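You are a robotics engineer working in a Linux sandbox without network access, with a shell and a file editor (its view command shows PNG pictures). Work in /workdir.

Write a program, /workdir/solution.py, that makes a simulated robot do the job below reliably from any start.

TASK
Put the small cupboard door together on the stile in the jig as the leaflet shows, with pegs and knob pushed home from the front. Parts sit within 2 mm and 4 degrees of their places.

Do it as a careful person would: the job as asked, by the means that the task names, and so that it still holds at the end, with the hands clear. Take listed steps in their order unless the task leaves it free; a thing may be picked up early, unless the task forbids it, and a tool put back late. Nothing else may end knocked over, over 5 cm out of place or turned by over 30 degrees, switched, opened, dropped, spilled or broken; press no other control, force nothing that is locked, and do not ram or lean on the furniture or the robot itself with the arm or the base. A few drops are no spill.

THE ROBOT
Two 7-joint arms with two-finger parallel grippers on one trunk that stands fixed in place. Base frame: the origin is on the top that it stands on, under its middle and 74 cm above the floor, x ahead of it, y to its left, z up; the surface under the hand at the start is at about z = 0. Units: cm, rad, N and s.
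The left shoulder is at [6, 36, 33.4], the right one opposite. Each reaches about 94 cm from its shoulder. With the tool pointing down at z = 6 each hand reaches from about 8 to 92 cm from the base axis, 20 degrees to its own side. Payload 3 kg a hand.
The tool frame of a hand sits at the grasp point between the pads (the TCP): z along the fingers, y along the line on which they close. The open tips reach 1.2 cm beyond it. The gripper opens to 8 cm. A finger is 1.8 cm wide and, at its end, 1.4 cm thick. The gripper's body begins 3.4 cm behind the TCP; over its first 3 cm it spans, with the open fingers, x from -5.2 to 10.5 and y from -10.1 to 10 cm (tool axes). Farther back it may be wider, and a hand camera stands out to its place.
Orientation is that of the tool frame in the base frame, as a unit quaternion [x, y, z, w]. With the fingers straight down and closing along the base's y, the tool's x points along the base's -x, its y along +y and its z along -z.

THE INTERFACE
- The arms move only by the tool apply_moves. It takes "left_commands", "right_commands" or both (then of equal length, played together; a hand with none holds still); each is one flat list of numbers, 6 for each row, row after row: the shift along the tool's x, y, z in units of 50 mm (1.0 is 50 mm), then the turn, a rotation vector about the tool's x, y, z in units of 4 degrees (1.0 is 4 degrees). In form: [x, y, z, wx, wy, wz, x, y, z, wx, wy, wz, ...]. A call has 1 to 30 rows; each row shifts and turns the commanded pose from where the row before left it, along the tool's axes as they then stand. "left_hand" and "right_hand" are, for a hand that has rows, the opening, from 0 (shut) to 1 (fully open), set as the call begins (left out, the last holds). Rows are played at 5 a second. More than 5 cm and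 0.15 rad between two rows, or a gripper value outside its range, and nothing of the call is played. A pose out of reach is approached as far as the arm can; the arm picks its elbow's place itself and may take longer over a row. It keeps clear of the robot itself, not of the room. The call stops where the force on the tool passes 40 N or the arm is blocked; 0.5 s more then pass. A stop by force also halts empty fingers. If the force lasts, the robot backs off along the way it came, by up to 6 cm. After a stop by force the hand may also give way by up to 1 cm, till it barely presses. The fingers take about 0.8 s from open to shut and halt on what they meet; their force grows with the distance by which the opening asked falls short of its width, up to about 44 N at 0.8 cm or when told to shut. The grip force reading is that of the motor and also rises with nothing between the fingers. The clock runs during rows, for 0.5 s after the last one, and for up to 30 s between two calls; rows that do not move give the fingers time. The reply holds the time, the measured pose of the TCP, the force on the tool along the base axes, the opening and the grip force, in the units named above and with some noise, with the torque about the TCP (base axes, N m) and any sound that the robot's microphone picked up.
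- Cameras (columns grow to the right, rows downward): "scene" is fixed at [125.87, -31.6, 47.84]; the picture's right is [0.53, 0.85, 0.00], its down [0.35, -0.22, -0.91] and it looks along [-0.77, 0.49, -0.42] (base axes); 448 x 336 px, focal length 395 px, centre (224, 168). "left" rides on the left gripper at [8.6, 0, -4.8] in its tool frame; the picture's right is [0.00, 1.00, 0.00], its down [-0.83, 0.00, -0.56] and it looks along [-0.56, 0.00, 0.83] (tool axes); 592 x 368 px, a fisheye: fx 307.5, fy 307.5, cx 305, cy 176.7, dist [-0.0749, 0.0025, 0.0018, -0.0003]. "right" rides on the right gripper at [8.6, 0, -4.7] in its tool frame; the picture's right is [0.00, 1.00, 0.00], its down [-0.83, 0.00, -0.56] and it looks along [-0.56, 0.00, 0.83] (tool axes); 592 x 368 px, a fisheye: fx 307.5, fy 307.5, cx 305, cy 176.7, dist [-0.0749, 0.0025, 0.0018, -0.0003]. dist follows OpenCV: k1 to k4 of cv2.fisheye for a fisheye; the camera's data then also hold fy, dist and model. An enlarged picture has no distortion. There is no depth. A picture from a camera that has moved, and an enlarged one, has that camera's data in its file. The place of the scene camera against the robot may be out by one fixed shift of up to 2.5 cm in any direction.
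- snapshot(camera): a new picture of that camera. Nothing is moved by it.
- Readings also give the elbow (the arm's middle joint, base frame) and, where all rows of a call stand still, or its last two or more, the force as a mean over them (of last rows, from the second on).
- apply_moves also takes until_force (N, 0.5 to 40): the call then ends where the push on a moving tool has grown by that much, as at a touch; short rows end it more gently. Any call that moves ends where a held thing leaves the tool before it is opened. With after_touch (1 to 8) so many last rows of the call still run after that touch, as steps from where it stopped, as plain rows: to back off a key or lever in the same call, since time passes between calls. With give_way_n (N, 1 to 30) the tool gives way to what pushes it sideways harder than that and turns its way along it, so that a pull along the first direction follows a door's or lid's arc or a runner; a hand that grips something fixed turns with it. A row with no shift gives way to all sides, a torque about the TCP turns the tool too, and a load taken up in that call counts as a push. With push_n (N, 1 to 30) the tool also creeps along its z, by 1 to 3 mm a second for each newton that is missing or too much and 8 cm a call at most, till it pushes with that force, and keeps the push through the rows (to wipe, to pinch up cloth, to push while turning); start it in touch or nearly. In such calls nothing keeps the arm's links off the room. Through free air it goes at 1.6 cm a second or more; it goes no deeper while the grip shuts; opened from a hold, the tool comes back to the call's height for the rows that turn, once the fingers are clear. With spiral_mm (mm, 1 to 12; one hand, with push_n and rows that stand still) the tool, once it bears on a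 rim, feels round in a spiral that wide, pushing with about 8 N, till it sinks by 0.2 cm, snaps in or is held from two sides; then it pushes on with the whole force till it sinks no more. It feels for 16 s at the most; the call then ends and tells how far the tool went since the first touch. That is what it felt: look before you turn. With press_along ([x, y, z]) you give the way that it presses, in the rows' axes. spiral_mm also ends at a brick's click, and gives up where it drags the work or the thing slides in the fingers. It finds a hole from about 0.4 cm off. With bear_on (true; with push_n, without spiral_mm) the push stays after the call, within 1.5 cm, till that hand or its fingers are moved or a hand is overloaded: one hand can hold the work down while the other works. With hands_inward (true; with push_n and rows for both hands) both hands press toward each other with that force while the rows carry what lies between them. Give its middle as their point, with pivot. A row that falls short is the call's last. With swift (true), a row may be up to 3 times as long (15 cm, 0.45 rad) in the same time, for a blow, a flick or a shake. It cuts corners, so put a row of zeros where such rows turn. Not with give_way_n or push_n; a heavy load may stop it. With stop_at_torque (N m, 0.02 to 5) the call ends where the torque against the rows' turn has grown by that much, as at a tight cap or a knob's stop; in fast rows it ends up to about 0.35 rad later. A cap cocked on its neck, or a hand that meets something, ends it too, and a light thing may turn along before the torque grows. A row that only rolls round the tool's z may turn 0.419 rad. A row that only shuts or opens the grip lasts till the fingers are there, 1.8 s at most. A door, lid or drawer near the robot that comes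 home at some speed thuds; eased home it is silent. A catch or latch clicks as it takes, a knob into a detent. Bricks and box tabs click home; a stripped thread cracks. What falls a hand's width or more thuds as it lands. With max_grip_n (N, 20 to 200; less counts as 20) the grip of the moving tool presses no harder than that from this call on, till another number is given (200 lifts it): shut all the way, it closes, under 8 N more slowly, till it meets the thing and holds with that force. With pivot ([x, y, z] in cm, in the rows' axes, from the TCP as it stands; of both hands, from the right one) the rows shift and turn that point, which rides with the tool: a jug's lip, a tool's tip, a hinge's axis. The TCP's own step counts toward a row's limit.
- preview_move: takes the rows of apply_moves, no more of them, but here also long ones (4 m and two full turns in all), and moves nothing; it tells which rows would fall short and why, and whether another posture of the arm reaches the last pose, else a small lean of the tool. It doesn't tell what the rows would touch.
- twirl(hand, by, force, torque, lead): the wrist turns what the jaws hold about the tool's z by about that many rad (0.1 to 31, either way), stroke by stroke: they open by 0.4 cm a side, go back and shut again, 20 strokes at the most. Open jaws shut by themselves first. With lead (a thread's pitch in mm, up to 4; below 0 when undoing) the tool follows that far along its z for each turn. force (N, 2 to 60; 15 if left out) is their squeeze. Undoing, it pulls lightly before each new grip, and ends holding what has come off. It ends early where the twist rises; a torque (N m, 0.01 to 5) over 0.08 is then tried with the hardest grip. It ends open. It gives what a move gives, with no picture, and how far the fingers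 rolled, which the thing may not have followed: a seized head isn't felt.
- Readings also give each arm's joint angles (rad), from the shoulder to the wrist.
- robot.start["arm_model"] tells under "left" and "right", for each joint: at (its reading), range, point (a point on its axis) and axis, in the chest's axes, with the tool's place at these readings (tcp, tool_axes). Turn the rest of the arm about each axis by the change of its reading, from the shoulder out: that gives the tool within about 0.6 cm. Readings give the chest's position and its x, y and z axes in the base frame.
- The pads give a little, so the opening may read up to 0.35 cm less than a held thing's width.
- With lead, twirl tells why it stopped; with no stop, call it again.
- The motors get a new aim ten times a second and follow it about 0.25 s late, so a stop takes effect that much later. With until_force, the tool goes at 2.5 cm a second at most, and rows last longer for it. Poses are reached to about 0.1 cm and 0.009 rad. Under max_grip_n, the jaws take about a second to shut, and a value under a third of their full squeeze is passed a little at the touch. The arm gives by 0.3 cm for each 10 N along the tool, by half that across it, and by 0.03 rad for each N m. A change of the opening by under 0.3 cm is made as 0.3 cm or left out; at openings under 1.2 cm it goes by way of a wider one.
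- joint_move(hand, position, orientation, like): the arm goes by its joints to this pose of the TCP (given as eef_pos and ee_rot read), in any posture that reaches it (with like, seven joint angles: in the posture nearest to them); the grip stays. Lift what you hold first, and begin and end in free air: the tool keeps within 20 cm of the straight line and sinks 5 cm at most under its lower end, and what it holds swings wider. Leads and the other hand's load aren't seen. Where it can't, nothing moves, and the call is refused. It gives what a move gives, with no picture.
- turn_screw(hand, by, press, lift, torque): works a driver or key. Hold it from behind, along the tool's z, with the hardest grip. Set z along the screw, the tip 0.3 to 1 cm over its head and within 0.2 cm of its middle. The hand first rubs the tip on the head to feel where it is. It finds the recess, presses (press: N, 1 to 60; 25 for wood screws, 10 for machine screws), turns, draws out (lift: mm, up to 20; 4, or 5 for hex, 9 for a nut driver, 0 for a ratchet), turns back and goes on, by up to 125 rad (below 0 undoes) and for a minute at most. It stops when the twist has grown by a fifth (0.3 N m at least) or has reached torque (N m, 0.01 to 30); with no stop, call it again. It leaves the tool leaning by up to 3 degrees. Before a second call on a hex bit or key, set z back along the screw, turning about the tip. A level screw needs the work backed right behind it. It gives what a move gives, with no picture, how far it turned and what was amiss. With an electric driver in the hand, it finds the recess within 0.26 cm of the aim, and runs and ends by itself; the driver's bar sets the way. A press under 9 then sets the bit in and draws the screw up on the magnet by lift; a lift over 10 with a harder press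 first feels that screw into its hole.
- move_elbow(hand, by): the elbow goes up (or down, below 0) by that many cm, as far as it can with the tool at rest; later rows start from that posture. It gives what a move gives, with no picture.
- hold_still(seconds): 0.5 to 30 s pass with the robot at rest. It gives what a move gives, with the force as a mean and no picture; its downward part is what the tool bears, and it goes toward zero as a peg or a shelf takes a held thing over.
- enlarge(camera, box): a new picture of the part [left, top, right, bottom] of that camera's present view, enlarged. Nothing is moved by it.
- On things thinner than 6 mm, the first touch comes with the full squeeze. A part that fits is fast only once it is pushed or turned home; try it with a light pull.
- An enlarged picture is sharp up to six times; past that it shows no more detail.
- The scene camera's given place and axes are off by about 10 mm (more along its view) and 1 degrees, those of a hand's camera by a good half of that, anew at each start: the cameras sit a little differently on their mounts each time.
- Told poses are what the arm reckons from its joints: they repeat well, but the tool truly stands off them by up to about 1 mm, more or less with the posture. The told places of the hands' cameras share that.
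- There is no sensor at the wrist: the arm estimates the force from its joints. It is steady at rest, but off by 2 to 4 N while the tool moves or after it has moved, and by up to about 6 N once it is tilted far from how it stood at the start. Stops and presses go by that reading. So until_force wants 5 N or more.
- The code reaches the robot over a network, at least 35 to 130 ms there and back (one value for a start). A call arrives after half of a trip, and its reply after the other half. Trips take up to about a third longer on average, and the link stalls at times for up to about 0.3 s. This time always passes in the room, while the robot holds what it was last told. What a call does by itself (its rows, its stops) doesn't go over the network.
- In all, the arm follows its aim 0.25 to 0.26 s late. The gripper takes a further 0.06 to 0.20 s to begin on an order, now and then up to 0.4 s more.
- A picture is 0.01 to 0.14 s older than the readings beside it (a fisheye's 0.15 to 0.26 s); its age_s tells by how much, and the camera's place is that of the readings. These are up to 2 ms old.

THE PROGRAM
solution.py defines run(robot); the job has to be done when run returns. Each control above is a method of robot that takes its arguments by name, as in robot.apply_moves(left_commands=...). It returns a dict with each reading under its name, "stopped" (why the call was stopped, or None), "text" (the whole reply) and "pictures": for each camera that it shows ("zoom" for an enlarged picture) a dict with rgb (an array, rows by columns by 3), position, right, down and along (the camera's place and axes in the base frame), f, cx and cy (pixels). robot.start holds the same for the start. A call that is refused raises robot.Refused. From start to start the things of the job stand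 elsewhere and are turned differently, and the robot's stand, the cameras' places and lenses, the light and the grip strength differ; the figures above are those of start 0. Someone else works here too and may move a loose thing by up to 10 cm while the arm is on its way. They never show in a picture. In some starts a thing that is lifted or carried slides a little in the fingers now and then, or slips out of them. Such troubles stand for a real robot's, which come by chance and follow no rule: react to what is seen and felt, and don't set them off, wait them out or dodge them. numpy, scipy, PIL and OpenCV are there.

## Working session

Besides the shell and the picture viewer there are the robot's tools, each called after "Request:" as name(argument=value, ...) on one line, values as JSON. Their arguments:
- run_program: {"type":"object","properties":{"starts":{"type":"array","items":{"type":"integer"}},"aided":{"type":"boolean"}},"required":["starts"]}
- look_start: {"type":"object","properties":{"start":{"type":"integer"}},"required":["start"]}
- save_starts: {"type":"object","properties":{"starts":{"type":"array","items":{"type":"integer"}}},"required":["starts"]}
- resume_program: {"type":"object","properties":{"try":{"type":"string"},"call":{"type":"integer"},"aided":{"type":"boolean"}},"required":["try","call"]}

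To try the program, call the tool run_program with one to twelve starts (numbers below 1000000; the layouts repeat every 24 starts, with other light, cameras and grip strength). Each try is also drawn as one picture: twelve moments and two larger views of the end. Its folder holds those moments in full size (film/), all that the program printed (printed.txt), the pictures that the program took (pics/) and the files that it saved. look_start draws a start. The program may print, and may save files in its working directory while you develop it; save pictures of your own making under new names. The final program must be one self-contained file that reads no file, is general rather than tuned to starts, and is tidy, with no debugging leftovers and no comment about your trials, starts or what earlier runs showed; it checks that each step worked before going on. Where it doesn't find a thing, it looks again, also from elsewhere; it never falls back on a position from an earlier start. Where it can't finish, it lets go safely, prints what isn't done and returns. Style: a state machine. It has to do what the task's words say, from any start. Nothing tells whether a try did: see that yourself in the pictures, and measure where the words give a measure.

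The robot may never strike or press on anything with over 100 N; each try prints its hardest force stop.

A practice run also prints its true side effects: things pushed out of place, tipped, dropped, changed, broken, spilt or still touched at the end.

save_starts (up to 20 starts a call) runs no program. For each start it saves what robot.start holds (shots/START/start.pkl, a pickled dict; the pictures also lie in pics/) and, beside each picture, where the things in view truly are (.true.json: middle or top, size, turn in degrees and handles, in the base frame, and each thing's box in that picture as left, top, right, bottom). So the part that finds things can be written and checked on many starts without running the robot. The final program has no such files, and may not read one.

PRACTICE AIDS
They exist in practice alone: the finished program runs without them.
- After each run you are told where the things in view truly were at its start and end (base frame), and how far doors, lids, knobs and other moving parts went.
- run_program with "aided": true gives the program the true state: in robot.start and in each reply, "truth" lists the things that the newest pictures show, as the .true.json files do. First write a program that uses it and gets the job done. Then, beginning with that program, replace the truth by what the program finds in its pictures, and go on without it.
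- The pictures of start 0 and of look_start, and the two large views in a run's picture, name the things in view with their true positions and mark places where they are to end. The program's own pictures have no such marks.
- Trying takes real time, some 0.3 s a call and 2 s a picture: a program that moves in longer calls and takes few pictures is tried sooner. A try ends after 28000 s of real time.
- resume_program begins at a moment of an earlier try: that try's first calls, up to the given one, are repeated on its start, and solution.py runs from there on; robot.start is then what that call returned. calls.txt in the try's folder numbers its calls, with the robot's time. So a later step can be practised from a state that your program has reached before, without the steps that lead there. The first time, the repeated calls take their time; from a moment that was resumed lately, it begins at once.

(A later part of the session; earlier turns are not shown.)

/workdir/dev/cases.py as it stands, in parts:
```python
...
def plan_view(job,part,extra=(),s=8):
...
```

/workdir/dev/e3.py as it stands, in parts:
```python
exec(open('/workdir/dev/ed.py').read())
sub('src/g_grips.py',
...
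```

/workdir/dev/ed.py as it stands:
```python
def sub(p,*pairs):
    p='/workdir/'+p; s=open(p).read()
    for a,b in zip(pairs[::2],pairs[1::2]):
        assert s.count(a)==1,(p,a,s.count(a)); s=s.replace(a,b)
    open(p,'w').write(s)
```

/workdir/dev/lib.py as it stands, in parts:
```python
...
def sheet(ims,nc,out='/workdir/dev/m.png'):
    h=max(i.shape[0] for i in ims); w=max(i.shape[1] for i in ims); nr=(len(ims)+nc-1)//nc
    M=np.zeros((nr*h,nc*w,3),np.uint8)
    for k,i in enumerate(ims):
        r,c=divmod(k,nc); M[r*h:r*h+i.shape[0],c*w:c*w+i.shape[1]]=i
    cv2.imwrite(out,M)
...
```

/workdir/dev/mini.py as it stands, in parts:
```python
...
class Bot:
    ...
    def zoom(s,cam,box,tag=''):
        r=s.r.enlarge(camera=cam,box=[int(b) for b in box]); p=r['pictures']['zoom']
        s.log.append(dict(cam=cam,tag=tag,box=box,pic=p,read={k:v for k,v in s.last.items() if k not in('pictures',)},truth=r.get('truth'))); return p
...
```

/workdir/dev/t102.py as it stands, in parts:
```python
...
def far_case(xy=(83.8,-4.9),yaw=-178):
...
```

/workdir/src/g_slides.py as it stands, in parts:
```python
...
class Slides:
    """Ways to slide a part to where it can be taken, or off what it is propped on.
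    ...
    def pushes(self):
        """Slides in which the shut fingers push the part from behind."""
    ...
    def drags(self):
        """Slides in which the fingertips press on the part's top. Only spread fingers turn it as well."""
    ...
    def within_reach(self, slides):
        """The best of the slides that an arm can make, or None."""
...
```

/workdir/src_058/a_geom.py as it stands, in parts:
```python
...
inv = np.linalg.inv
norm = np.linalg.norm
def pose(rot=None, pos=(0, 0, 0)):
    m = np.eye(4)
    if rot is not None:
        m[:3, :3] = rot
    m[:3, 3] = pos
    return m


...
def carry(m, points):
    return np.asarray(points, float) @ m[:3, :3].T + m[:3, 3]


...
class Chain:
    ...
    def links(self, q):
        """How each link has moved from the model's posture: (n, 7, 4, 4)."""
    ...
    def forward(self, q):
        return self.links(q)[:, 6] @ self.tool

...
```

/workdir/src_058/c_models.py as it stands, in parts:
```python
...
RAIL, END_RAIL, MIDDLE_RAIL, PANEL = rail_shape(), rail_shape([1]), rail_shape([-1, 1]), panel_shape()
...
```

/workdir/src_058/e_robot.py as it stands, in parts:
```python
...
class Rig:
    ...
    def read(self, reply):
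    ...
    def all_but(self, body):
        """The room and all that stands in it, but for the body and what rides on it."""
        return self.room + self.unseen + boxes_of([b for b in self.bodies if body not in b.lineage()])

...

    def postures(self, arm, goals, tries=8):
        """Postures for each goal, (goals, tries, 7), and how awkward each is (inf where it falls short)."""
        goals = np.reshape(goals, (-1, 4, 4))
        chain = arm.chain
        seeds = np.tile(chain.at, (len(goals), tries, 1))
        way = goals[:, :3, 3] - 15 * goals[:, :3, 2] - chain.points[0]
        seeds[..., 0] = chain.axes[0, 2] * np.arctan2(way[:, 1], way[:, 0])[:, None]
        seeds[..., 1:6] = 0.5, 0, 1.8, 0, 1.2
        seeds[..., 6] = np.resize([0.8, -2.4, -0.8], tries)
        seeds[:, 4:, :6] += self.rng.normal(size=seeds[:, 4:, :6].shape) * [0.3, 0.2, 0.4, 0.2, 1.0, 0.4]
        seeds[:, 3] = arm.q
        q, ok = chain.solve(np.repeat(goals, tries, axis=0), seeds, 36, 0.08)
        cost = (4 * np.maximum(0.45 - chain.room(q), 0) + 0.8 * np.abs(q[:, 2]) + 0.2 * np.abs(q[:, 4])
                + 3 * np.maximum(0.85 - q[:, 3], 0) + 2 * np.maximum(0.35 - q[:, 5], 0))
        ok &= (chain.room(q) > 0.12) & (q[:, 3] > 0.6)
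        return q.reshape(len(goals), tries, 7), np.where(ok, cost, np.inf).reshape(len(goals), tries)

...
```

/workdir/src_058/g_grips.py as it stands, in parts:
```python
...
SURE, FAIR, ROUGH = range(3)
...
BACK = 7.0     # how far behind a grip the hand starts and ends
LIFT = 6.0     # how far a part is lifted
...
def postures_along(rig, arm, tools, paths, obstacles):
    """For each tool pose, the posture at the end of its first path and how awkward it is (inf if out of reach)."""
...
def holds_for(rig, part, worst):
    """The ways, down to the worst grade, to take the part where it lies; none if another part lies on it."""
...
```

```bash
cd /workdir; sed -n 140,330p src/e_robot.py; sed -n 185,200p runs/059_start120/calls.txt
```

```text
        best = (cost + 0.1 * norm(q - arm.q, axis=2)).argmin(axis=1)
        rows = np.arange(len(q))
        return q[rows, best], cost[rows, best]

    # -- moves ---------------------------------------------------------------
    def leg_is_clear(self, arm, a, b, shell, obstacles, margins, most):
        """Tells whether a move is clear, be it straight in the joints or straight in space.

        The room that it needs grows from the margins at its ends up to the most.
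        """
        share = np.linspace(0, 1, 4 + int(np.abs(b - a) @ [30, 30, 20, 20, 10, 10, 5]))
        q = a + share[:, None] * (b - a)
        tools = arm.chain.forward(q)
        path = tools[:, :3, 3]
        way = unit(path[-1] - path[0])
        along = np.clip((path - path[0]) @ way, 0, norm(path[-1] - path[0]))
        if (norm(path - path[0] - along[:, None] * way, axis=1).max() > 17
                or path[:, 2].min() < min(path[0, 2], path[-1, 2]) - 4):
            return False
        away = norm(path - path[[0, -1], None], axis=2)[..., None]
        need = np.maximum(margins[:, None] + 0.1 * away, np.minimum(margins[:, None] + 0.4 * (away - 4), 0))
        need = np.minimum(need.min(axis=0), most)
        straight = tools[0] @ twist(np.outer(share, np.append(np.zeros(3), rotvec(inv(tools[0]) @ tools[-1]))))
        straight[:, :3, 3] = path[0] + np.outer(share, path[-1] - path[0])
        return all((self.clearances(arm, q[part], shell, obstacles) > need[part]).all()
                   and (shell.gap_table(straight[part], obstacles) > need[part, :-1]).all()
                   for part in (slice(2, None, 5), slice(None)))

    def route(self, arm, goal, barred):
        """Postures that lead to the goal posture in clear joint moves."""
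        shell, obstacles = self.shell(arm), self.obstacles(arm)
        nodes = np.array([arm.q, goal])
        for count, most in ((0, 2.9), (20, 2.9), (30, 2.0), (40, 1.5), (60, 1.0)):
            if count:
                ends = arm.chain.forward(nodes[:2])
                shares = np.concatenate([[0, 1, 0, 1, 0, 1, 0.5, 0.5], self.rng.uniform(0, 1, count)])
                seeds = arm.q + shares[:, None] * (goal - arm.q)
                aims = arm.chain.forward(seeds)
                aims[:, :3, 3] = ends[0, :3, 3] + shares[:, None] * (ends[1, :3, 3] - ends[0, :3, 3])
                aims[:2] = ends @ shift(z=-4 - 0.1 * count)
                aims[2:8, 2, 3] += 6, 6, 16, 16, 8, 20
                aims[8:, :3, 3] += self.rng.normal(size=(count, 3)) * [7, 7, 0]
                aims[8:, 2, 3] = self.rng.uniform(22, 48, count)
                extra = arm.chain.solve(aims, seeds, 12)[0]
                extra = extra[(self.clearance(arm, extra, shell, obstacles) > 1.5) & (arm.chain.room(extra) > 0.1)]
                nodes = np.vstack([nodes, extra])
            margins = self.clearances(arm, nodes, shell, obstacles) - 0.25
            margins = np.minimum(margins, np.clip(margins.min(axis=1, keepdims=True), 0.1, most / 2))
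            costs = norm(nodes[:, None] - nodes[None], axis=2) + 1.0
            for a, b in barred:
                costs[np.ix_(norm(nodes - a, axis=1) < 0.1, norm(nodes - b, axis=1) < 0.1)] = np.inf
            clear = set()
            for _ in range(20 + 8 * count):
                _, before = dijkstra(costs, indices=0, return_predecessors=True)
                if before[1] < 0:
                    break
                path = [1]
                while path[0]:
                    path.insert(0, before[path[0]])
                for a, b in zip(path, path[1:]):
                    if (a, b) not in clear and not self.leg_is_clear(arm, nodes[a], nodes[b], shell, obstacles,
                                                                     margins[[a, b]], most):
                        costs[a, b] = np.inf
                        break
                    clear.add((a, b))
                else:
                    return nodes[path[1:]]
        raise NoWay(f"no clear way for the {arm.name} arm")

    def travel(self, arm, goal):
        """Go through free air to the goal posture. A short leg that the joints refuse is felt along in a line."""
        barred = []
        for _ in range(10):
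            for q in self.route(arm, goal, barred):
                aim = arm.chain.forward(q)[0]
                try:
                    reply = self.read(self.robot.joint_move(
                        hand=arm.name, position=aim[:3, 3].tolist(), like=q.tolist(),
                        orientation=Rotation.from_matrix(aim[:3, :3]).as_quat().tolist()))
                except self.robot.Refused:
                    if np.dot(apart(arm.pose, aim), (1, 15)) > 18:
                        barred.append((arm.q, q))
                        break
                    reply = self.play(arm, self.rows(arm.aim, aim, 1.0), until_force=12)
                arm.aim = aim
                if reply["stopped"] or apart(arm.pose, aim)[0] > 1:
                    arm.aim = arm.pose
                    raise Knock(f"the {arm.name} arm was stopped on its way: {reply['stopped']}")
            else:
                self.read(self.robot.hold_still(seconds=0.7))
                return
        raise NoWay(f"the {arm.name} arm refuses every way")

    def go(self, arm, goal, margin=0.5):
        q, cost = self.reachable(arm, goal, self.shell(arm), self.obstacles(arm), margin, 24)
        if not np.isfinite(cost[0]):
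            raise NoWay(f"out of the {arm.name} arm's reach")
        self.travel(arm, q[0])

    def play(self, arm, rows, **options):
        """Play rows of shifts (cm) and turns (rad); the reply is that of the last call made."""
        rows = np.reshape(rows, (-1, 6))
        for some in np.split(rows, range(30, len(rows), 30)):
            options[arm.name + "_commands"] = (some / ([5.0] * 3 + [4 * DEG] * 3)).ravel().tolist()
            reply = self.read(self.robot.apply_moves(**options))
            start, arm.aim = arm.aim, functools.reduce(np.matmul, twist(some), arm.aim)
            if "row's line" in (reply["stopped"] or ""):
                way = arm.aim[:3, 3] - start[:3, 3]
                arm.aim = between(start, arm.aim, (arm.middle - start[:3, 3]) @ way / max(way @ way, 1e-6))
            elif reply["stopped"] or "push_n" in options:
                arm.aim = arm.pose
            log("aim?", arm.name, untwist(inv(arm.aim) @ arm.pose)) if apart(arm.aim, arm.pose)[0] > 0.15 and "until_force" not in options else None  # DBG
            if reply["stopped"]:
                break
        return reply

    @staticmethod
    def rows(start, goal, step):
        far, angle = apart(start, goal)
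        count = max(1, math.ceil(far / step), math.ceil(angle / min(0.1, 0.08 * step)))
        marks = [between(start, goal, k / count) for k in range(count + 1)]
        return [untwist(inv(a) @ b) for a, b in zip(marks, marks[1:])]

    def glide(self, arm, goal, step=1.5, **options):
        """Move the tool on a straight line, by so many cm a row. Tells whether nothing stopped it."""
        return not self.play(arm, self.rows(arm.aim, goal, step), **options)["stopped"]

    def follow(self, arm, marks, **options):
        """Move the tool slowly through the poses."""
        self.play(arm, np.vstack([self.rows(a, b, 0.6) for a, b in zip([arm.aim, *marks], marks)]), **options)

    def wriggle(self, arm, way, far=0.0):
        """Circle by a millimetre round a way while going so far along it; this frees a pin that binds in its hole."""
        angles = np.arange(13 + 6 * math.ceil(abs(far))) * 60 * DEG
        steps = np.column_stack([0.1 * np.cos(angles), 0.1 * np.sin(angles), np.linspace(0, far, len(angles))])
        marks = [moved(arm.aim, frame(way, Z, (0, 0, 0))[:3, :3] @ step) for step in (0 * Z, *steps, far * Z)]
        self.play(arm, [untwist(inv(a) @ b) for a, b in zip(marks, marks[1:])])

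    def settle(self, arm, goal, step=1.5):
        """Glide through free air, and see that the tool is there."""
        for _ in range(3):
            if not self.glide(arm, goal, step):
                raise Knock(f"the {arm.name} hand met something")
            far, angle = apart(arm.pose, goal)
            if far < 0.14 and angle < 0.014:
                return
            arm.aim = arm.pose
        if far > 0.4 or angle > 0.04:
            raise Trouble(f"the {arm.name} hand falls short")

    def jaws(self, arm, gap):
        """Set the fingers' opening; a stop halts them, so they are told again."""
        for _ in range(3):
            if not self.play(arm, np.zeros((1, 6)), **{arm.name + "_hand": float(np.clip(gap / 8, 0, 1))})["stopped"]:
                return

    # -- pictures ------------------------------------------------------------
    def view_of(self, picture, arm):
        own = Boxes() if arm is None else (HAND.only([0]) + fingers(arm.gap)).at(arm.pose)
        others = boxes_of([a for a in self.arms if a is not arm])
        return View(picture, arm.lens if arm else self.scene_lens, own.grown(0.12) + others, self.arms)

    def picture(self, arm, points):
        """An enlarged picture of the points by the arm's camera, or by the scene camera for None."""
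        name = arm.name if arm else "scene"
        data = self.cameras[name]
        camera = arm.pose @ CAMERA_MOUNT @ arm.lens.fix if arm else View(data, self.scene_lens).pose
        p = carry(inv(camera), points)
        corners = np.clip(p[:, :2] / np.maximum(p[:, 2:], 0.5), -0.95, 0.95)
        corners = grid(*np.transpose([corners.min(axis=0), corners.max(axis=0)]))
        if arm:
            angle = np.arctan(norm(corners, axis=1))[:, None]
            corners = unit(corners) * angle * (1 + data["dist"][0] * angle ** 2)
        size = np.array(data["rgb"].shape[1::-1])
        pixels = corners * data["f"] + [data["cx"], data["cy"]]
        low, high = np.clip(pixels.min(axis=0), 0, size), np.clip(pixels.max(axis=0), 0, size)
        half = np.clip((high - low) / 2, size / 12, 190)
        middle = np.clip((low + high) / 2, np.minimum(half, size / 2), np.maximum(size - half, size / 2))
        box = np.concatenate([np.maximum(middle - half, 0), np.minimum(middle + half, size)])
        return self.view_of(self.robot.enlarge(camera=name, box=box.round().astype(int).tolist())["pictures"]["zoom"], arm)

    def viewpoint(self, arm, target, eyes, penalties=None, unlike=()):
        """A clear posture from which the arm's camera, at one of the eyes, looks at the target.

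        Cameras that are turned as in the views named by unlike count as worse.
        """
        goals, costs = [], []
        for k, eye in enumerate(eyes):
            aim = frame(target - eye, np.cross(target - eye, [0.6, 0.8, 0.01]), eye)
            for roll in np.arange(10) * math.pi / 5:
                camera = aim @ turn(Z, roll) @ turn(X, -0.08)
185 427.3 s apply_moves
186 427.4 s enlarge
187 430.5 s joint_move
188 431.7 s hold_still
189 432.9 s joint_move
190 434.2 s hold_still
191 434.2 s enlarge
192 434.3 s enlarge
193 435.4 s enlarge
194 466.9 s hold_still
195 471.4 s joint_move
196 472.7 s hold_still
197 472.7 s enlarge
198 504.3 s hold_still
199 504.3 s enlarge
200 535.9 s hold_still
```

```bash
cd /workdir; export OMP_NUM_THREADS=1; nproc; cat > dev/t103.py <<'E'
exec(open('/workdir/dev/t102.py').read().split("if __name__")[0])
from multiprocessing import Pool
def one(a):
    xy,yaw=a
    job,part=far_case(xy,yaw); rig,b=job.rig,job.bench
    out=[f'{xy} {yaw} shape {part.shape is END_RAIL} slots {[s.name for s in b.slots if s.part]}']
    h=holds_for(rig,part,FAIR)
    picks=part.pose@np.array([x.tool for x in h])
    for arm in rig.arms:
        q2,c2=postures_along(rig,arm,picks,[-BACK*picks[:,:3,2],LIFT*Z],rig.all_but(part))
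        ok=np.isfinite(c2)
        out.append(f'{arm.name} {len(h)} reach {ok.sum()} '+str([(h[k].width,h[k].sure,round(h[k].cost,1),picks[k,:3,2].round(2).tolist()) for k in np.nonzero(ok)[0][:4]]))
    s=Slides(rig,b.board,part); P=[x for x in s.pushes() if np.isfinite(x.cost)]; D=[x for x in s.drags() if np.isfinite(x.cost)]
    out.append(f'pushes {len(P)} drags {len(D)} '+str(sorted(round(x.cost,1) for x in D)))
    p=s.within_reach(P); d=s.within_reach(D)
    out.append(f'push {p and (p.cost,p.arm.name)} drag {d and (d.cost,d.gap,d.arm.name,(s.start@d.tool)[:3,2],(s.start@d.path[-1])[:3,3])}')
    return '\n'.join(out)
if __name__=='__main__':
    with Pool(6) as p:
        for r in p.map(one,[((83.5,-5.2),-178),((83.8,-4.9),-178),((84.0,-5.2),-178),((83.8,-4.9),-175),((83.8,-4.9),-181),((84.2,-4.6),-178)]): print(r); print()
E
time timeout 300 python3 dev/t103.py
```

```text
1
(83.5, -5.2) -178 shape True slots []
left 292 reach 2 [(2.0, False, np.float64(7.0), [0.41, 0.01, -0.91]), (2.0, False, np.float64(7.0), [0.41, 0.01, -0.91])]
right 292 reach 7 [(2.0, False, np.float64(6.5), [0.19, 0.01, -0.98]), (2.0, False, np.float64(6.5), [0.19, 0.01, -0.98]), (3.2, False, np.float64(5.2), [0.19, 0.01, -0.98]), (3.2, False, np.float64(5.2), [0.19, 0.01, -0.98])]
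pushes 1404 drags 54 [np.float64(-6.4), np.float64(-6.4), np.float64(-6.4), np.float64(-6.4), np.float64(-6.4), np.float64(-6.4), np.float64(-6.4), np.float64(-6.4), np.float64(-6.4), np.float64(-6.4), np.float64(-6.4), np.float64(-6.4), np.float64(-6.4), np.float64(-6.4), np.float64(-6.4), np.float64(-6.4), np.float64(-6.4), np.float64(-6.4), np.float64(-5.0), np.float64(-5.0), np.float64(-5.0), np.float64(-5.0), np.float64(-5.0), np.float64(-5.0), np.float64(-5.0), np.float64(-5.0), np.float64(-5.0), np.float64(-5.0), np.float64(-5.0), np.float64(-5.0), np.float64(-5.0), np.float64(-5.0), np.float64(-5.0), np.float64(-5.0), np.float64(-5.0), np.float64(-5.0), np.float64(-5.0), np.float64(-5.0), np.float64(-5.0), np.float64(-5.0), np.float64(-5.0), np.float64(-5.0), np.float64(-5.0), np.float64(-5.0), np.float64(-5.0), np.float64(-5.0), np.float64(-5.0), np.float64(-5.0), np.float64(-5.0), np.float64(-5.0), np.float64(-5.0), np.float64(-5.0), np.float64(-5.0), np.float64(-5.0)]
push (np.float64(-3.595715639191276), 'left') drag (np.float64(-4.7991016849214505), 5, 'right', array([ 0.33 , -0.075, -0.941]), array([84.383, -6.084,  2.354]))

(83.8, -4.9) -178 shape True slots []
left 299 reach 2 [(2.0, False, np.float64(7.0), [0.41, 0.01, -0.91]), (2.0, False, np.float64(7.0), [0.41, 0.01, -0.91])]
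right 299 reach 5 [(2.0, False, np.float64(6.5), [0.19, 0.01, -0.98]), (2.0, False, np.float64(6.5), [0.19, 0.01, -0.98]), (3.2, False, np.float64(5.2), [0.19, 0.01, -0.98]), (3.2, False, np.float64(5.2), [0.19, 0.01, -0.98])]
pushes 1404 drags 54 [np.float64(-6.4), np.float64(-6.4), np.float64(-6.4), np.float64(-6.4), np.float64(-6.4), np.float64(-6.4), np.float64(-6.4), np.float64(-6.4), np.float64(-6.4), np.float64(-6.4), np.float64(-6.4), np.float64(-6.4), np.float64(-6.4), np.float64(-6.4), np.float64(-6.4), np.float64(-6.4), np.float64(-6.4), np.float64(-6.4), np.float64(-5.0), np.float64(-5.0), np.float64(-5.0), np.float64(-5.0), np.float64(-5.0), np.float64(-5.0), np.float64(-5.0), np.float64(-5.0), np.float64(-5.0), np.float64(-5.0), np.float64(-5.0), np.float64(-5.0), np.float64(-5.0), np.float64(-5.0), np.float64(-5.0), np.float64(-5.0), np.float64(-5.0), np.float64(-5.0), np.float64(-5.0), np.float64(-5.0), np.float64(-5.0), np.float64(-5.0), np.float64(-5.0), np.float64(-5.0), np.float64(-5.0), np.float64(-5.0), np.float64(-5.0), np.float64(-5.0), np.float64(-5.0), np.float64(-5.0), np.float64(-5.0), np.float64(-5.0), np.float64(-5.0), np.float64(-5.0), np.float64(-5.0), np.float64(-5.0)]
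push None drag (np.float64(-4.80029516108618), 5, 'right', array([ 0.33 , -0.075, -0.941]), array([84.683, -5.784,  2.354]))

(84.0, -5.2) -178 shape True slots []
left 299 reach 2 [(2.0, False, np.float64(7.0), [0.41, 0.01, -0.91]), (2.0, False, np.float64(7.0), [0.41, 0.01, -0.91])]
right 299 reach 4 [(2.0, False, np.float64(6.5), [0.19, 0.01, -0.98]), (2.0, False, np.float64(6.5), [0.19, 0.01, -0.98]), (3.2, False, np.float64(5.2), [0.19, 0.01, -0.98]), (3.2, False, np.float64(4.2), [0.19, 0.01, -0.98])]
pushes 1404 drags 54 [np.float64(-6.4), np.float64(-6.4), np.float64(-6.4), np.float64(-6.4), np.float64(-6.4), np.float64(-6.4), np.float64(-6.4), np.float64(-6.4), np.float64(-6.4), np.float64(-6.4), np.float64(-6.4), np.float64(-6.4), np.float64(-6.4), np.float64(-6.4), np.float64(-6.4), np.float64(-6.4), np.float64(-6.4), np.float64(-6.4), np.float64(-5.0), np.float64(-5.0), np.float64(-5.0), np.float64(-5.0), np.float64(-5.0), np.float64(-5.0), np.float64(-5.0), np.float64(-5.0), np.float64(-5.0), np.float64(-5.0), np.float64(-5.0), np.float64(-5.0), np.float64(-5.0), np.float64(-5.0), np.float64(-5.0), np.float64(-5.0), np.float64(-5.0), np.float64(-5.0), np.float64(-5.0), np.float64(-5.0), np.float64(-5.0), np.float64(-5.0), np.float64(-5.0), np.float64(-5.0), np.float64(-5.0), np.float64(-5.0), np.float64(-5.0), np.float64(-5.0), np.float64(-5.0), np.float64(-5.0), np.float64(-5.0), np.float64(-5.0), np.float64(-5.0), np.float64(-5.0), np.float64(-5.0), np.float64(-5.0)]
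push None drag (np.float64(-4.801834026801152), 5, 'right', array([ 0.33 , -0.075, -0.941]), array([84.883, -6.084,  2.353]))

(83.8, -4.9) -175 shape True slots []
left 300 reach 2 [(2.0, False, np.float64(7.0), [0.41, 0.03, -0.91]), (2.0, False, np.float64(7.0), [0.41, 0.03, -0.91])]
right 300 reach 3 [(2.0, False, np.float64(6.5), [0.19, 0.02, -0.98]), (2.0, False, np.float64(6.5), [0.19, 0.02, -0.98]), (3.2, False, np.float64(5.2), [0.19, 0.02, -0.98])]
pushes 1404 drags 54 [np.float64(-6.4), np.float64(-6.4), np.float64(-6.4), np.float64(-6.4), np.float64(-6.4), np.float64(-6.4), np.float64(-6.4), np.float64(-6.4), np.float64(-6.4), np.float64(-6.4), np.float64(-6.4), np.float64(-6.4), np.float64(-6.4), np.float64(-6.4), np.float64(-6.4), np.float64(-6.4), np.float64(-6.4), np.float64(-6.4), np.float64(-5.0), np.float64(-5.0), np.float64(-5.0), np.float64(-5.0), np.float64(-5.0), np.float64(-5.0), np.float64(-5.0), np.float64(-5.0), np.float64(-5.0), np.float64(-5.0), np.float64(-5.0), np.float64(-5.0), np.float64(-5.0), np.float64(-5.0), np.float64(-5.0), np.float64(-5.0), np.float64(-5.0), np.float64(-5.0), np.float64(-5.0), np.float64(-5.0), np.float64(-5.0), np.float64(-5.0), np.float64(-5.0), np.float64(-5.0), np.float64(-5.0), np.float64(-5.0), np.float64(-5.0), np.float64(-5.0), np.float64(-5.0), np.float64(-5.0), np.float64(-5.0), np.float64(-5.0), np.float64(-5.0), np.float64(-5.0), np.float64(-5.0), np.float64(-5.0)]
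push (np.float64(-4.140223745414984), 'left') drag (np.float64(-4.81557540644631), 5, 'right', array([ 0.334, -0.058, -0.941]), array([84.683, -5.784,  2.354]))

(83.8, -4.9) -181 shape True slots []
left 308 reach 2 [(2.0, False, np.float64(7.0), [0.41, -0.01, -0.91]), (2.0, False, np.float64(7.0), [0.41, -0.01, -0.91])]
right 308 reach 5 [(2.0, False, np.float64(6.5), [0.19, -0.0, -0.98]), (2.0, False, np.float64(6.5), [0.19, -0.0, -0.98]), (3.2, False, np.float64(5.2), [0.19, -0.0, -0.98]), (3.2, False, np.float64(5.2), [0.19, -0.0, -0.98])]
pushes 1404 drags 54 [np.float64(-6.4), np.float64(-6.4), np.float64(-6.4), np.float64(-6.4), np.float64(-6.4), np.float64(-6.4), np.float64(-6.4), np.float64(-6.4), np.float64(-6.4), np.float64(-6.4), np.float64(-6.4), np.float64(-6.4), np.float64(-6.4), np.float64(-6.4), np.float64(-6.4), np.float64(-6.4), np.float64(-6.4), np.float64(-6.4), np.float64(-5.0), np.float64(-5.0), np.float64(-5.0), np.float64(-5.0), np.float64(-5.0), np.float64(-5.0), np.float64(-5.0), np.float64(-5.0), np.float64(-5.0), np.float64(-5.0), np.float64(-5.0), np.float64(-5.0), np.float64(-5.0), np.float64(-5.0), np.float64(-5.0), np.float64(-5.0), np.float64(-5.0), np.float64(-5.0), np.float64(-5.0), np.float64(-5.0), np.float64(-5.0), np.float64(-5.0), np.float64(-5.0), np.float64(-5.0), np.float64(-5.0), np.float64(-5.0), np.float64(-5.0), np.float64(-5.0), np.float64(-5.0), np.float64(-5.0), np.float64(-5.0), np.float64(-5.0), np.float64(-5.0), np.float64(-5.0), np.float64(-5.0), np.float64(-5.0)]
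push None drag (np.float64(-4.785673003093379), 5, 'right', array([ 0.326, -0.093, -0.941]), array([84.683, -5.784,  2.354]))

(84.2, -4.6) -178 shape True slots []
left 331 reach 2 [(2.0, False, np.float64(7.0), [0.41, 0.01, -0.91]), (2.0, False, np.float64(7.0), [0.41, 0.01, -0.91])]
right 331 reach 2 [(2.0, False, np.float64(6.5), [0.19, 0.01, -0.98]), (2.0, False, np.float64(6.5), [0.19, 0.01, -0.98])]
pushes 1404 drags 54 [np.float64(-6.4), np.float64(-6.4), np.float64(-6.4), np.float64(-6.4), np.float64(-6.4), np.float64(-6.4), np.float64(-6.4), np.float64(-6.4), np.float64(-6.4), np.float64(-6.4), np.float64(-6.4), np.float64(-6.4), np.float64(-6.4), np.float64(-6.4), np.float64(-6.4), np.float64(-6.4), np.float64(-6.4), np.float64(-6.4), np.float64(-5.0), np.float64(-5.0), np.float64(-5.0), np.float64(-5.0), np.float64(-5.0), np.float64(-5.0), np.float64(-5.0), np.float64(-5.0), np.float64(-5.0), np.float64(-5.0), np.float64(-5.0), np.float64(-5.0), np.float64(-5.0), np.float64(-5.0), np.float64(-5.0), np.float64(-5.0), np.float64(-5.0), np.float64(-5.0), np.float64(-5.0), np.float64(-5.0), np.float64(-5.0), np.float64(-5.0), np.float64(-5.0), np.float64(-5.0), np.float64(-5.0), np.float64(-5.0), np.float64(-5.0), np.float64(-5.0), np.float64(-5.0), np.float64(-5.0), np.float64(-5.0), np.float64(-5.0), np.float64(-5.0), np.float64(-5.0), np.float64(-5.0), np.float64(-5.0)]
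push None drag (np.float64(-4.878293128361373), 5, 'right', array([ 0.339,  0.013, -0.941]), array([85.083, -5.484,  2.354]))

real	1m10.561s
user	2m16.321s
sys	0m1.550s
```

View /workdir/runs/059_start120/film.png

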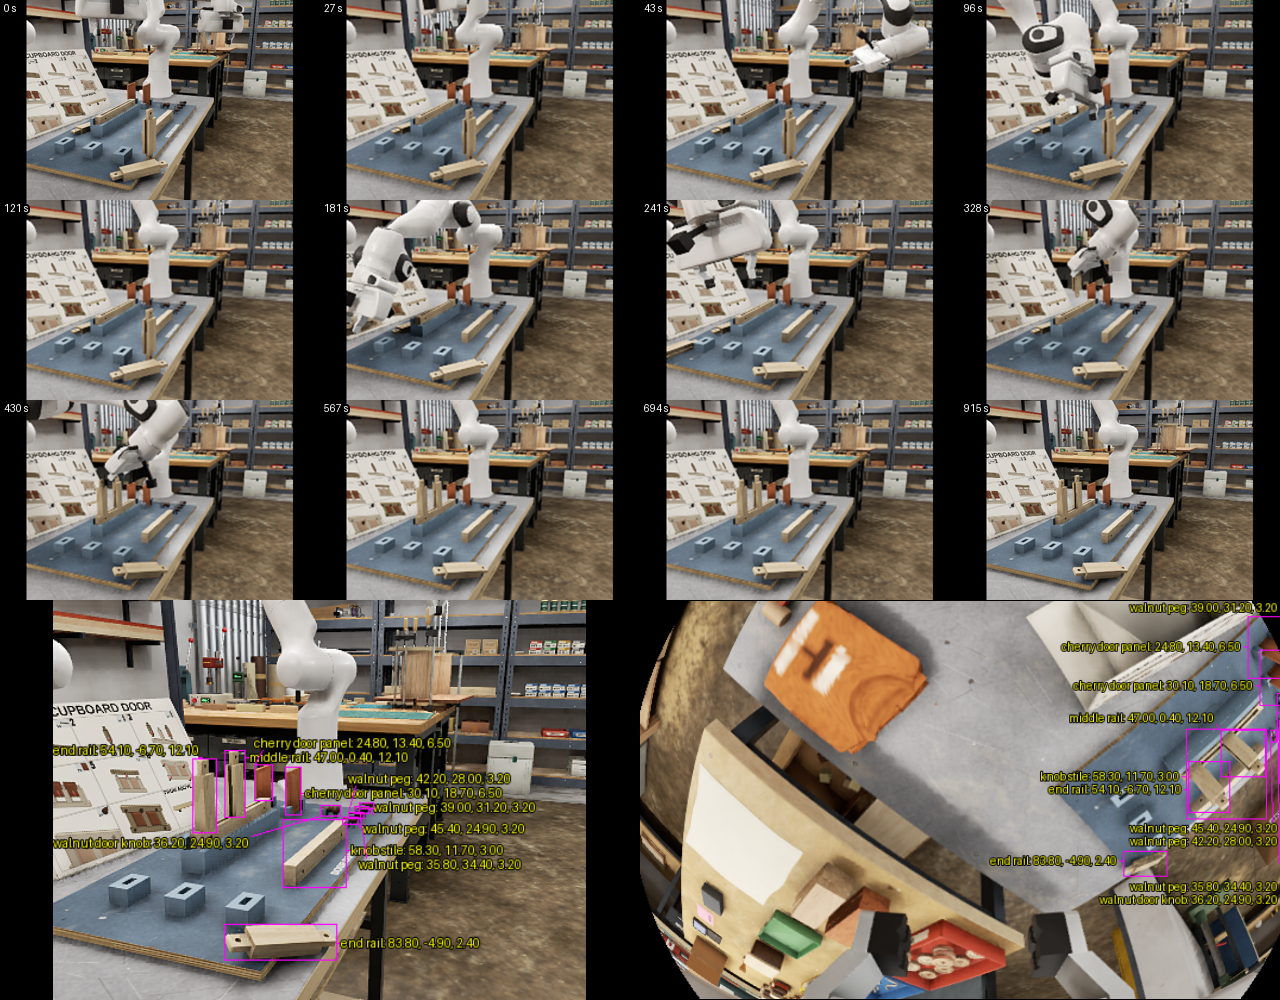

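```bash
cd /workdir; python3 - <<'E'
import json,glob
calls={int(l.split()[0]):l.split()[1:] for l in open('runs/059_start120/calls.txt') if l[0].isdigit()}
import numpy as np
pics={int(f.split('/')[-1][:3]):json.load(open(f)) for f in glob.glob('runs/059_start120/pics/*zoom.json')}
for k in range(36,135):
    p=pics.get(k)
    print(k,*calls[k], (np.round(p['position'],0).tolist(),np.round(p['along'],2).tolist()) if p else '',end=' | ' if not p else '\n')
E
```

```text
36 91.7 s hold_still ([133.0, -25.0, 33.0], [-0.88, 0.41, -0.24])
37 94.7 s joint_move ([133.0, -25.0, 33.0], [-0.88, 0.41, -0.24])
38 96.0 s hold_still ([133.0, -25.0, 33.0], [-0.88, 0.41, -0.24])
39 96.0 s enlarge  | 40 98.5 s joint_move  | 41 101.6 s joint_move  | 42 102.9 s hold_still  | 43 102.9 s enlarge ([93.0, 11.0, 15.0], [-0.49, -0.7, -0.52])
44 107.3 s joint_move  | 45 108.5 s hold_still  | 46 108.6 s enlarge  | 47 112.9 s joint_move  | 48 114.2 s hold_still  | 49 114.2 s enlarge  | 50 119.5 s joint_move ([66.0, -11.0, 14.0], [0.81, 0.34, -0.48])
51 120.8 s hold_still  | 52 124.0 s joint_move  | 53 125.3 s hold_still  | 54 125.3 s enlarge  | 55 129.6 s enlarge ([69.0, -17.0, 11.0], [-0.87, 0.37, -0.32])
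56 160.8 s apply_moves  | 57 164.9 s joint_move  | 58 166.8 s joint_move  | 59 168.0 s hold_still ([37.0, -20.0, 18.0], [0.62, 0.45, -0.64])
60 168.1 s enlarge  | 61 168.1 s enlarge  | 62 170.7 s apply_moves  | 63 172.7 s apply_moves ([82.0, -21.0, 17.0], [-0.19, 0.93, -0.31])
64 173.6 s apply_moves  | 65 175.5 s apply_moves  | 66 177.5 s joint_move  | 67 179.3 s joint_move  | 68 180.6 s hold_still  | 69 180.6 s enlarge ([68.0, 17.0, 17.0], [0.52, -0.79, -0.32])
70 180.7 s enlarge ([133.0, -25.0, 33.0], [-0.88, 0.41, -0.24])
71 182.5 s apply_moves  | 72 184.5 s apply_moves  | 73 185.6 s apply_moves  | 74 187.2 s apply_moves  | 75 187.2 s enlarge  | 76 187.3 s enlarge  | 77 187.8 s enlarge ([73.0, -4.0, 22.0], [0.36, 0.24, -0.9])
78 216.7 s apply_moves ([133.0, -25.0, 33.0], [-0.88, 0.41, -0.24])
79 219.1 s joint_move  | 80 221.3 s joint_move  | 81 222.6 s hold_still  | 82 222.6 s enlarge  | 83 222.7 s enlarge  | 84 224.6 s apply_moves  | 85 226.0 s apply_moves  | 86 227.4 s apply_moves  | 87 228.3 s apply_moves  | 88 229.9 s apply_moves ([57.0, -19.0, 9.0], [0.45, -0.78, -0.43])
89 229.9 s enlarge ([133.0, -25.0, 33.0], [-0.88, 0.41, -0.24])
90 230.0 s enlarge  | 91 230.7 s enlarge  | 92 234.8 s joint_move  | 93 236.1 s hold_still  | 94 239.5 s joint_move ([55.0, -16.0, 9.0], [0.46, -0.77, -0.44])
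95 240.7 s hold_still ([133.0, -25.0, 33.0], [-0.88, 0.41, -0.24])
96 240.8 s enlarge ([133.0, -25.0, 33.0], [-0.88, 0.41, -0.24])
97 244.2 s joint_move  | 98 245.5 s hold_still  | 99 245.5 s enlarge  | 100 249.3 s joint_move  | 101 250.5 s hold_still  | 102 250.6 s enlarge ([89.0, 5.0, 18.0], [-0.37, -0.24, -0.9])
103 254.2 s joint_move ([133.0, -25.0, 33.0], [-0.88, 0.41, -0.24])
104 255.5 s hold_still  | 105 259.2 s joint_move  | 106 260.4 s hold_still  | 107 260.5 s enlarge  | 108 263.7 s joint_move  | 109 265.0 s hold_still  | 110 265.0 s enlarge ([89.0, 3.0, 18.0], [-0.37, -0.24, -0.9])
111 268.4 s joint_move ([133.0, -25.0, 33.0], [-0.88, 0.41, -0.24])
112 269.6 s hold_still ([133.0, -25.0, 33.0], [-0.88, 0.41, -0.24])
113 269.6 s enlarge  | 114 272.4 s enlarge  | 115 277.3 s joint_move  | 116 278.6 s hold_still  | 117 278.6 s enlarge  | 118 279.4 s enlarge ([89.0, -23.0, 29.0], [-0.24, 0.53, -0.81])
119 310.5 s apply_moves  | 120 313.2 s joint_move  | 121 314.5 s hold_still ([70.0, -17.0, 29.0], [0.47, 0.37, -0.8])
122 314.5 s enlarge  | 123 314.6 s enlarge  | 124 316.2 s apply_moves ([83.0, -7.0, 34.0], [-0.08, 0.0, -1.0])
125 318.2 s apply_moves  | 126 319.8 s apply_moves  | 127 321.6 s apply_moves  | 128 325.0 s joint_move  | 129 328.2 s joint_move  | 130 329.4 s hold_still ([69.0, 2.0, 29.0], [0.46, -0.36, -0.81])
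131 330.2 s apply_moves  | 132 335.2 s joint_move  | 133 336.5 s hold_still ([88.0, 10.0, 29.0], [-0.2, -0.54, -0.81])
134 336.5 s enlarge  | 
```

```bash
cd /workdir; grep -n "class Chain" -A70 src/*.py | cut -d- -f3- | head -90; cat dev/stop.py dev/build.sh; python3 - <<'E'
import json
for t in json.load(open('/workdir/shots/0/pics/000_scene.true.json'))['things']:
    if 'rail' in t['name']: print(t)
E
ls runs | awk -F_start '{if ($2%24==0) print}'
```

```text
src/a_geom.py:102:class Chain:
    """Kinematics of one arm, for many postures at once."""

    def __init__(self, model, chest):
        self.at = np.array(model["at"])
        self.low, self.high = np.array(model["range"]).T
        self.points = carry(chest, model["point"])
        self.axes = unit(np.array(model["axis"]) @ chest[:3, :3].T)
        rot = Rotation.from_matrix(np.array(model["tool_axes"]).T).as_matrix()
        self.tool = chest @ pose(rot, model["tcp"])
        self.skew = np.array([np.cross(np.eye(3), a) for a in self.axes])

    def links(self, q):
        """How each link has moved from the model's posture: (n, 7, 4, 4)."""
        d = np.atleast_2d(q) - self.at
        out = np.zeros((len(d), 7, 4, 4))
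        out[:, :, 3, 3] = 1
        rot = (np.eye(3) + np.sin(d)[..., None, None] * self.skew
               + (1 - np.cos(d))[..., None, None] * (self.skew @ self.skew))
        out[:, :, :3, :3] = rot
        out[:, :, :3, 3] = self.points - np.einsum("njab,jb->nja", rot, self.points)
        for j in range(1, 7):
            out[:, j] = out[:, j - 1] @ out[:, j]
        return out

    def forward(self, q):
        return self.links(q)[:, 6] @ self.tool

    def jacobian(self, q):
        links = self.links(q)
        tool = links[:, 6] @ self.tool
        axes = np.einsum("njab,jb->nja", links[..., :3, :3], self.axes)
        points = np.einsum("njab,jb->nja", links[..., :3, :3], self.points) + links[..., :3, 3]
        slide = np.cross(axes, tool[:, None, :3, 3] - points) / 30
        return tool, np.concatenate([slide, axes], axis=2).transpose(0, 2, 1)

    def solve(self, goals, seeds, steps=40, centre=0.0):
        """Postures for the goals from the seeds, and which of them arrived."""
        q = np.array(seeds, float).reshape(-1, 7)
        goals = np.broadcast_to(goals, (len(q), 4, 4))
        low, high = self.low + 0.04, self.high - 0.04
        for step in range(steps + 1):
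            tool, jac = self.jacobian(q)
            err = np.concatenate([(goals[:, :3, 3] - tool[:, :3, 3]) / 30,
                                  rotvec(goals[:, :3, :3] @ tool[:, :3, :3].transpose(0, 2, 1))], axis=1)
            size = norm(err, axis=1)
            if step == steps or (size.max() < 2e-4 and not centre):
                break
            free = np.clip(np.minimum(q - low, high - q) / 0.15, 0.05, 1)
            weighted = jac * free[:, None, :]
            square = weighted @ jac.transpose(0, 2, 1) + (1e-4 + 0.05 * size ** 2)[:, None, None] * np.eye(6)
            wish = np.zeros_like(q)
            if centre and step < steps - 6:
                wish = centre * (np.exp((self.low - q) / 0.35) - np.exp((q - self.high) / 0.35))
                err = err - np.einsum("nab,nb->na", jac, wish)
            dq = wish + np.einsum("nab,na->nb", weighted, np.linalg.solve(square, err[..., None])[..., 0])
            dq *= np.minimum(1, 0.6 / np.maximum(np.abs(dq).max(axis=1), 1e-9))[:, None]
            q = np.clip(q + dq, low, high)
        return q, size < 2e-3

    def room(self, q):
        """Distance of the nearest joint from its limit."""
        return np.minimum(q - self.low, self.high - q).min(axis=-1)


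import time as _t
_T0=[]
_drive=Job.drive_home
def drive_home(self,arm,left):
    r=_drive(self,arm,left)
    return State.END
Job.drive_home=drive_home
def _limited(f):
    def g(self):
        _T0.append(_t.time())
        return State.END if _t.time()-_T0[0]>230 else f(self)
    return g
for _n in ("choose","recover","search","survey"): setattr(Job,_n,_limited(getattr(Job,_n)))
#!/bin/sh
# usage: build.sh [extra files appended before the recorder]; "final" builds without the recorder
cd /workdir
if [ "$1" = final ]; then cat src/*.py | grep -v '# DBG' > solution.py; else cat src/*.py "$@" dev/rec.py > solution.py; fi
python3 -m py_compile solution.py && wc -l solution.py
{'name': 'end rail', 'centre': [83.5, -5.2, 2.4], 'size': [3.2, 2.0, 13.8], 'yaw': -178.0, 'tilt': 90, 'foot_top_z': [1.4, 3.4], 'box': [186, 259, 261, 299]}
{'name': 'middle rail', 'centre': [78.7, -0.8, 8.3], 'size': [3.2, 2.0, 13.8], 'yaw': -57.0, 'tilt': 0, 'foot_top_z': [1.4, 15.2], 'box': [223, 189, 242, 261]}
{'name': 'end rail', 'centre': [49.4, -10.2, 2.4], 'size': [3.2, 2.0, 13.8], 'yaw': -151.0, 'tilt': 90, 'foot_top_z': [1.4, 3.4], 'box': [103, 183, 137, 213]}
009_start0
019_start0
031_start0
033_start72
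037_start24
038_start96
039_start1008
043_start1032
048_start1056
049_start1056
050_start1056
051_start1056
056_start1056
059_start120
```

```bash
cd /workdir; export OMP_NUM_THREADS=1; cp -r src src_059; cat > dev/p1.py <<'E'
exec(open('dev/ed.py').read())
sub('src/a_geom.py','''    def room(self, q):
''','''    def slack(self, tools):
        """How much farther from the shoulder the wrist could be in each tool pose, whatever the joints' limits."""
        shoulder, wrist = self.points[1], self.points[5]
        straight = self.links(np.where(np.arange(7) == 3, STRAIGHT, self.at))[0, 4]
        seen, held = np.einsum("nba,nb->na", tools[:, :3, :3], shoulder - tools[:, :3, 3]), carry(inv(self.tool), wrist)
        return (norm(carry(straight, wrist) - shoulder)
                - np.hypot(norm(seen[:, :2], axis=1) - norm(held[:2]), seen[:, 2] - held[2]))

    def room(self, q):
''')
sub('src/a_geom.py','''class Chain:
''','''STRAIGHT = 0.6     # the least bend of an elbow that is planned for


class Chain:
''')
sub('src/e_robot.py','(q[:, 3] > 0.6)','(q[:, 3] > STRAIGHT)')
sub('src/e_robot.py','''    def postures(self, arm, goals, tries=8):
''','''    def slack(self, tools):
        """How far within the longer reach of the two arms each tool pose lies."""
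        return np.maximum(*(arm.chain.slack(tools) for arm in self.arms))

    def postures(self, arm, goals, tries=8):
''')
E
python3 dev/p1.py; sed -n 95,108p src/a_geom.py; cat > dev/t104.py <<'E'
exec(open('/workdir/dev/t102.py').read().split("if __name__")[0])
job,part=far_case((83.5,-5.2)); rig,b=job.rig,job.bench
for arm in rig.arms:
    c=arm.chain; print(c.points, carry(inv(c.tool),c.points[5]))
    q=rig.rng.uniform(c.low+.1,c.high-.1,(20000,7)); q[:,3]=rig.rng.uniform(0.6,1.0,20000)
    s=c.slack(c.forward(q)); print(s.min(), np.percentile(s,[1,10,50]))
h=holds_for(rig,part,FAIR); print(collections.Counter((x.width,x.sure) for x in h))
picks=part.pose@np.array([x.tool for x in h])
for arm in rig.arms:
    s=arm.chain.slack(picks); q2,c2=postures_along(rig,arm,picks,[-BACK*picks[:,:3,2],LIFT*Z],rig.all_but(part))
    print(arm.name,(s>0).sum(),(s>1).sum(),(s>2).sum(),np.isfinite(c2).sum(),s[np.isfinite(c2)])
    print([(h[k].width,h[k].sure,round(s[k],1),picks[k,:3,2].round(2).tolist(),np.isfinite(c2[k])) for k in np.argsort(-s)[:12]])
sheet([plan_view(job,part,s=12)],1)
E
python3 dev/t104.py
```

```text
def between(a, b, s):
    rot = a[:3, :3] @ Rotation.from_rotvec(s * rotvec(inv(a) @ b)).as_matrix()
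    return pose(rot, a[:3, 3] + s * (b[:3, 3] - a[:3, 3]))


STRAIGHT = 0.6     # the least bend of an elbow that is planned for


class Chain:
    """Kinematics of one arm, for many postures at once."""

    def __init__(self, model, chest):
[[ 6.007 35.999 33.42 ]
 [ 6.007 35.999 33.42 ]
 [-7.183 33.621 62.04 ]
 [ 0.177 34.92  65.54 ]
 [37.938 41.602 57.08 ]
 [37.938 41.602 57.08 ]
 [46.599 43.131 46.37 ]] [  8.662  -1.548 -20.7  ]
-0.010741575151328675 [0.091 0.378 1.483]
[[  5.993 -36.001  33.42 ]
 [  5.993 -36.001  33.42 ]
 [ 14.534 -31.923  63.57 ]
 [ 21.294 -27.894  61.11 ]
 [ 55.058  -8.061  58.05 ]
 [ 55.058  -8.061  58.05 ]
 [ 62.629  -3.563  47.35 ]] [  7.559  -4.5   -20.704]
-0.006181677020691723 [0.095 0.376 1.497]
Counter({(3.2, False): 174, (3.2, True): 68, (2.0, False): 50})
left 2 2 0 2 [1.001 1.001]
[(2.0, False, np.float64(1.0), [0.41, 0.01, -0.91], np.True_), (2.0, False, np.float64(1.0), [0.41, 0.01, -0.91], np.True_), (2.0, False, np.float64(-0.6), [0.28, 0.01, -0.96], np.False_), (2.0, False, np.float64(-0.6), [0.28, 0.01, -0.96], np.False_), (2.0, False, np.float64(-0.7), [0.28, 0.01, -0.96], np.False_), (2.0, False, np.float64(-0.7), [0.28, 0.01, -0.96], np.False_), (3.2, True, np.float64(-1.8), [0.03, -0.87, -0.5], np.False_), (3.2, True, np.float64(-1.8), [0.02, -0.71, -0.71], np.False_), (2.0, False, np.float64(-1.8), [0.19, 0.01, -0.98], np.False_), (2.0, False, np.float64(-1.8), [0.19, 0.01, -0.98], np.False_), (2.0, False, np.float64(-1.9), [0.19, 0.01, -0.98], np.False_), (2.0, False, np.float64(-1.9), [0.19, 0.01, -0.98], np.False_)]
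right 16 6 0 7 [1.726 1.726 1.155 1.155 1.116 1.116 0.583]
[(2.0, False, np.float64(1.7), [0.19, 0.01, -0.98], np.True_), (2.0, False, np.float64(1.7), [0.19, 0.01, -0.98], np.True_), (3.2, False, np.float64(1.2), [0.19, 0.01, -0.98], np.True_), (3.2, False, np.float64(1.2), [0.19, 0.01, -0.98], np.True_), (3.2, False, np.float64(1.1), [0.19, 0.01, -0.98], np.True_), (3.2, False, np.float64(1.1), [0.19, 0.01, -0.98], np.True_), (3.2, False, np.float64(0.6), [0.19, 0.01, -0.98], np.False_), (3.2, False, np.float64(0.6), [0.19, 0.01, -0.98], np.True_), (3.2, False, np.float64(0.5), [0.19, 0.01, -0.98], np.False_), (3.2, False, np.float64(0.5), [0.19, 0.01, -0.98], np.False_), (2.0, False, np.float64(0.5), [0.41, 0.01, -0.91], np.False_), (2.0, False, np.float64(0.5), [0.41, 0.01, -0.91], np.False_)]
```

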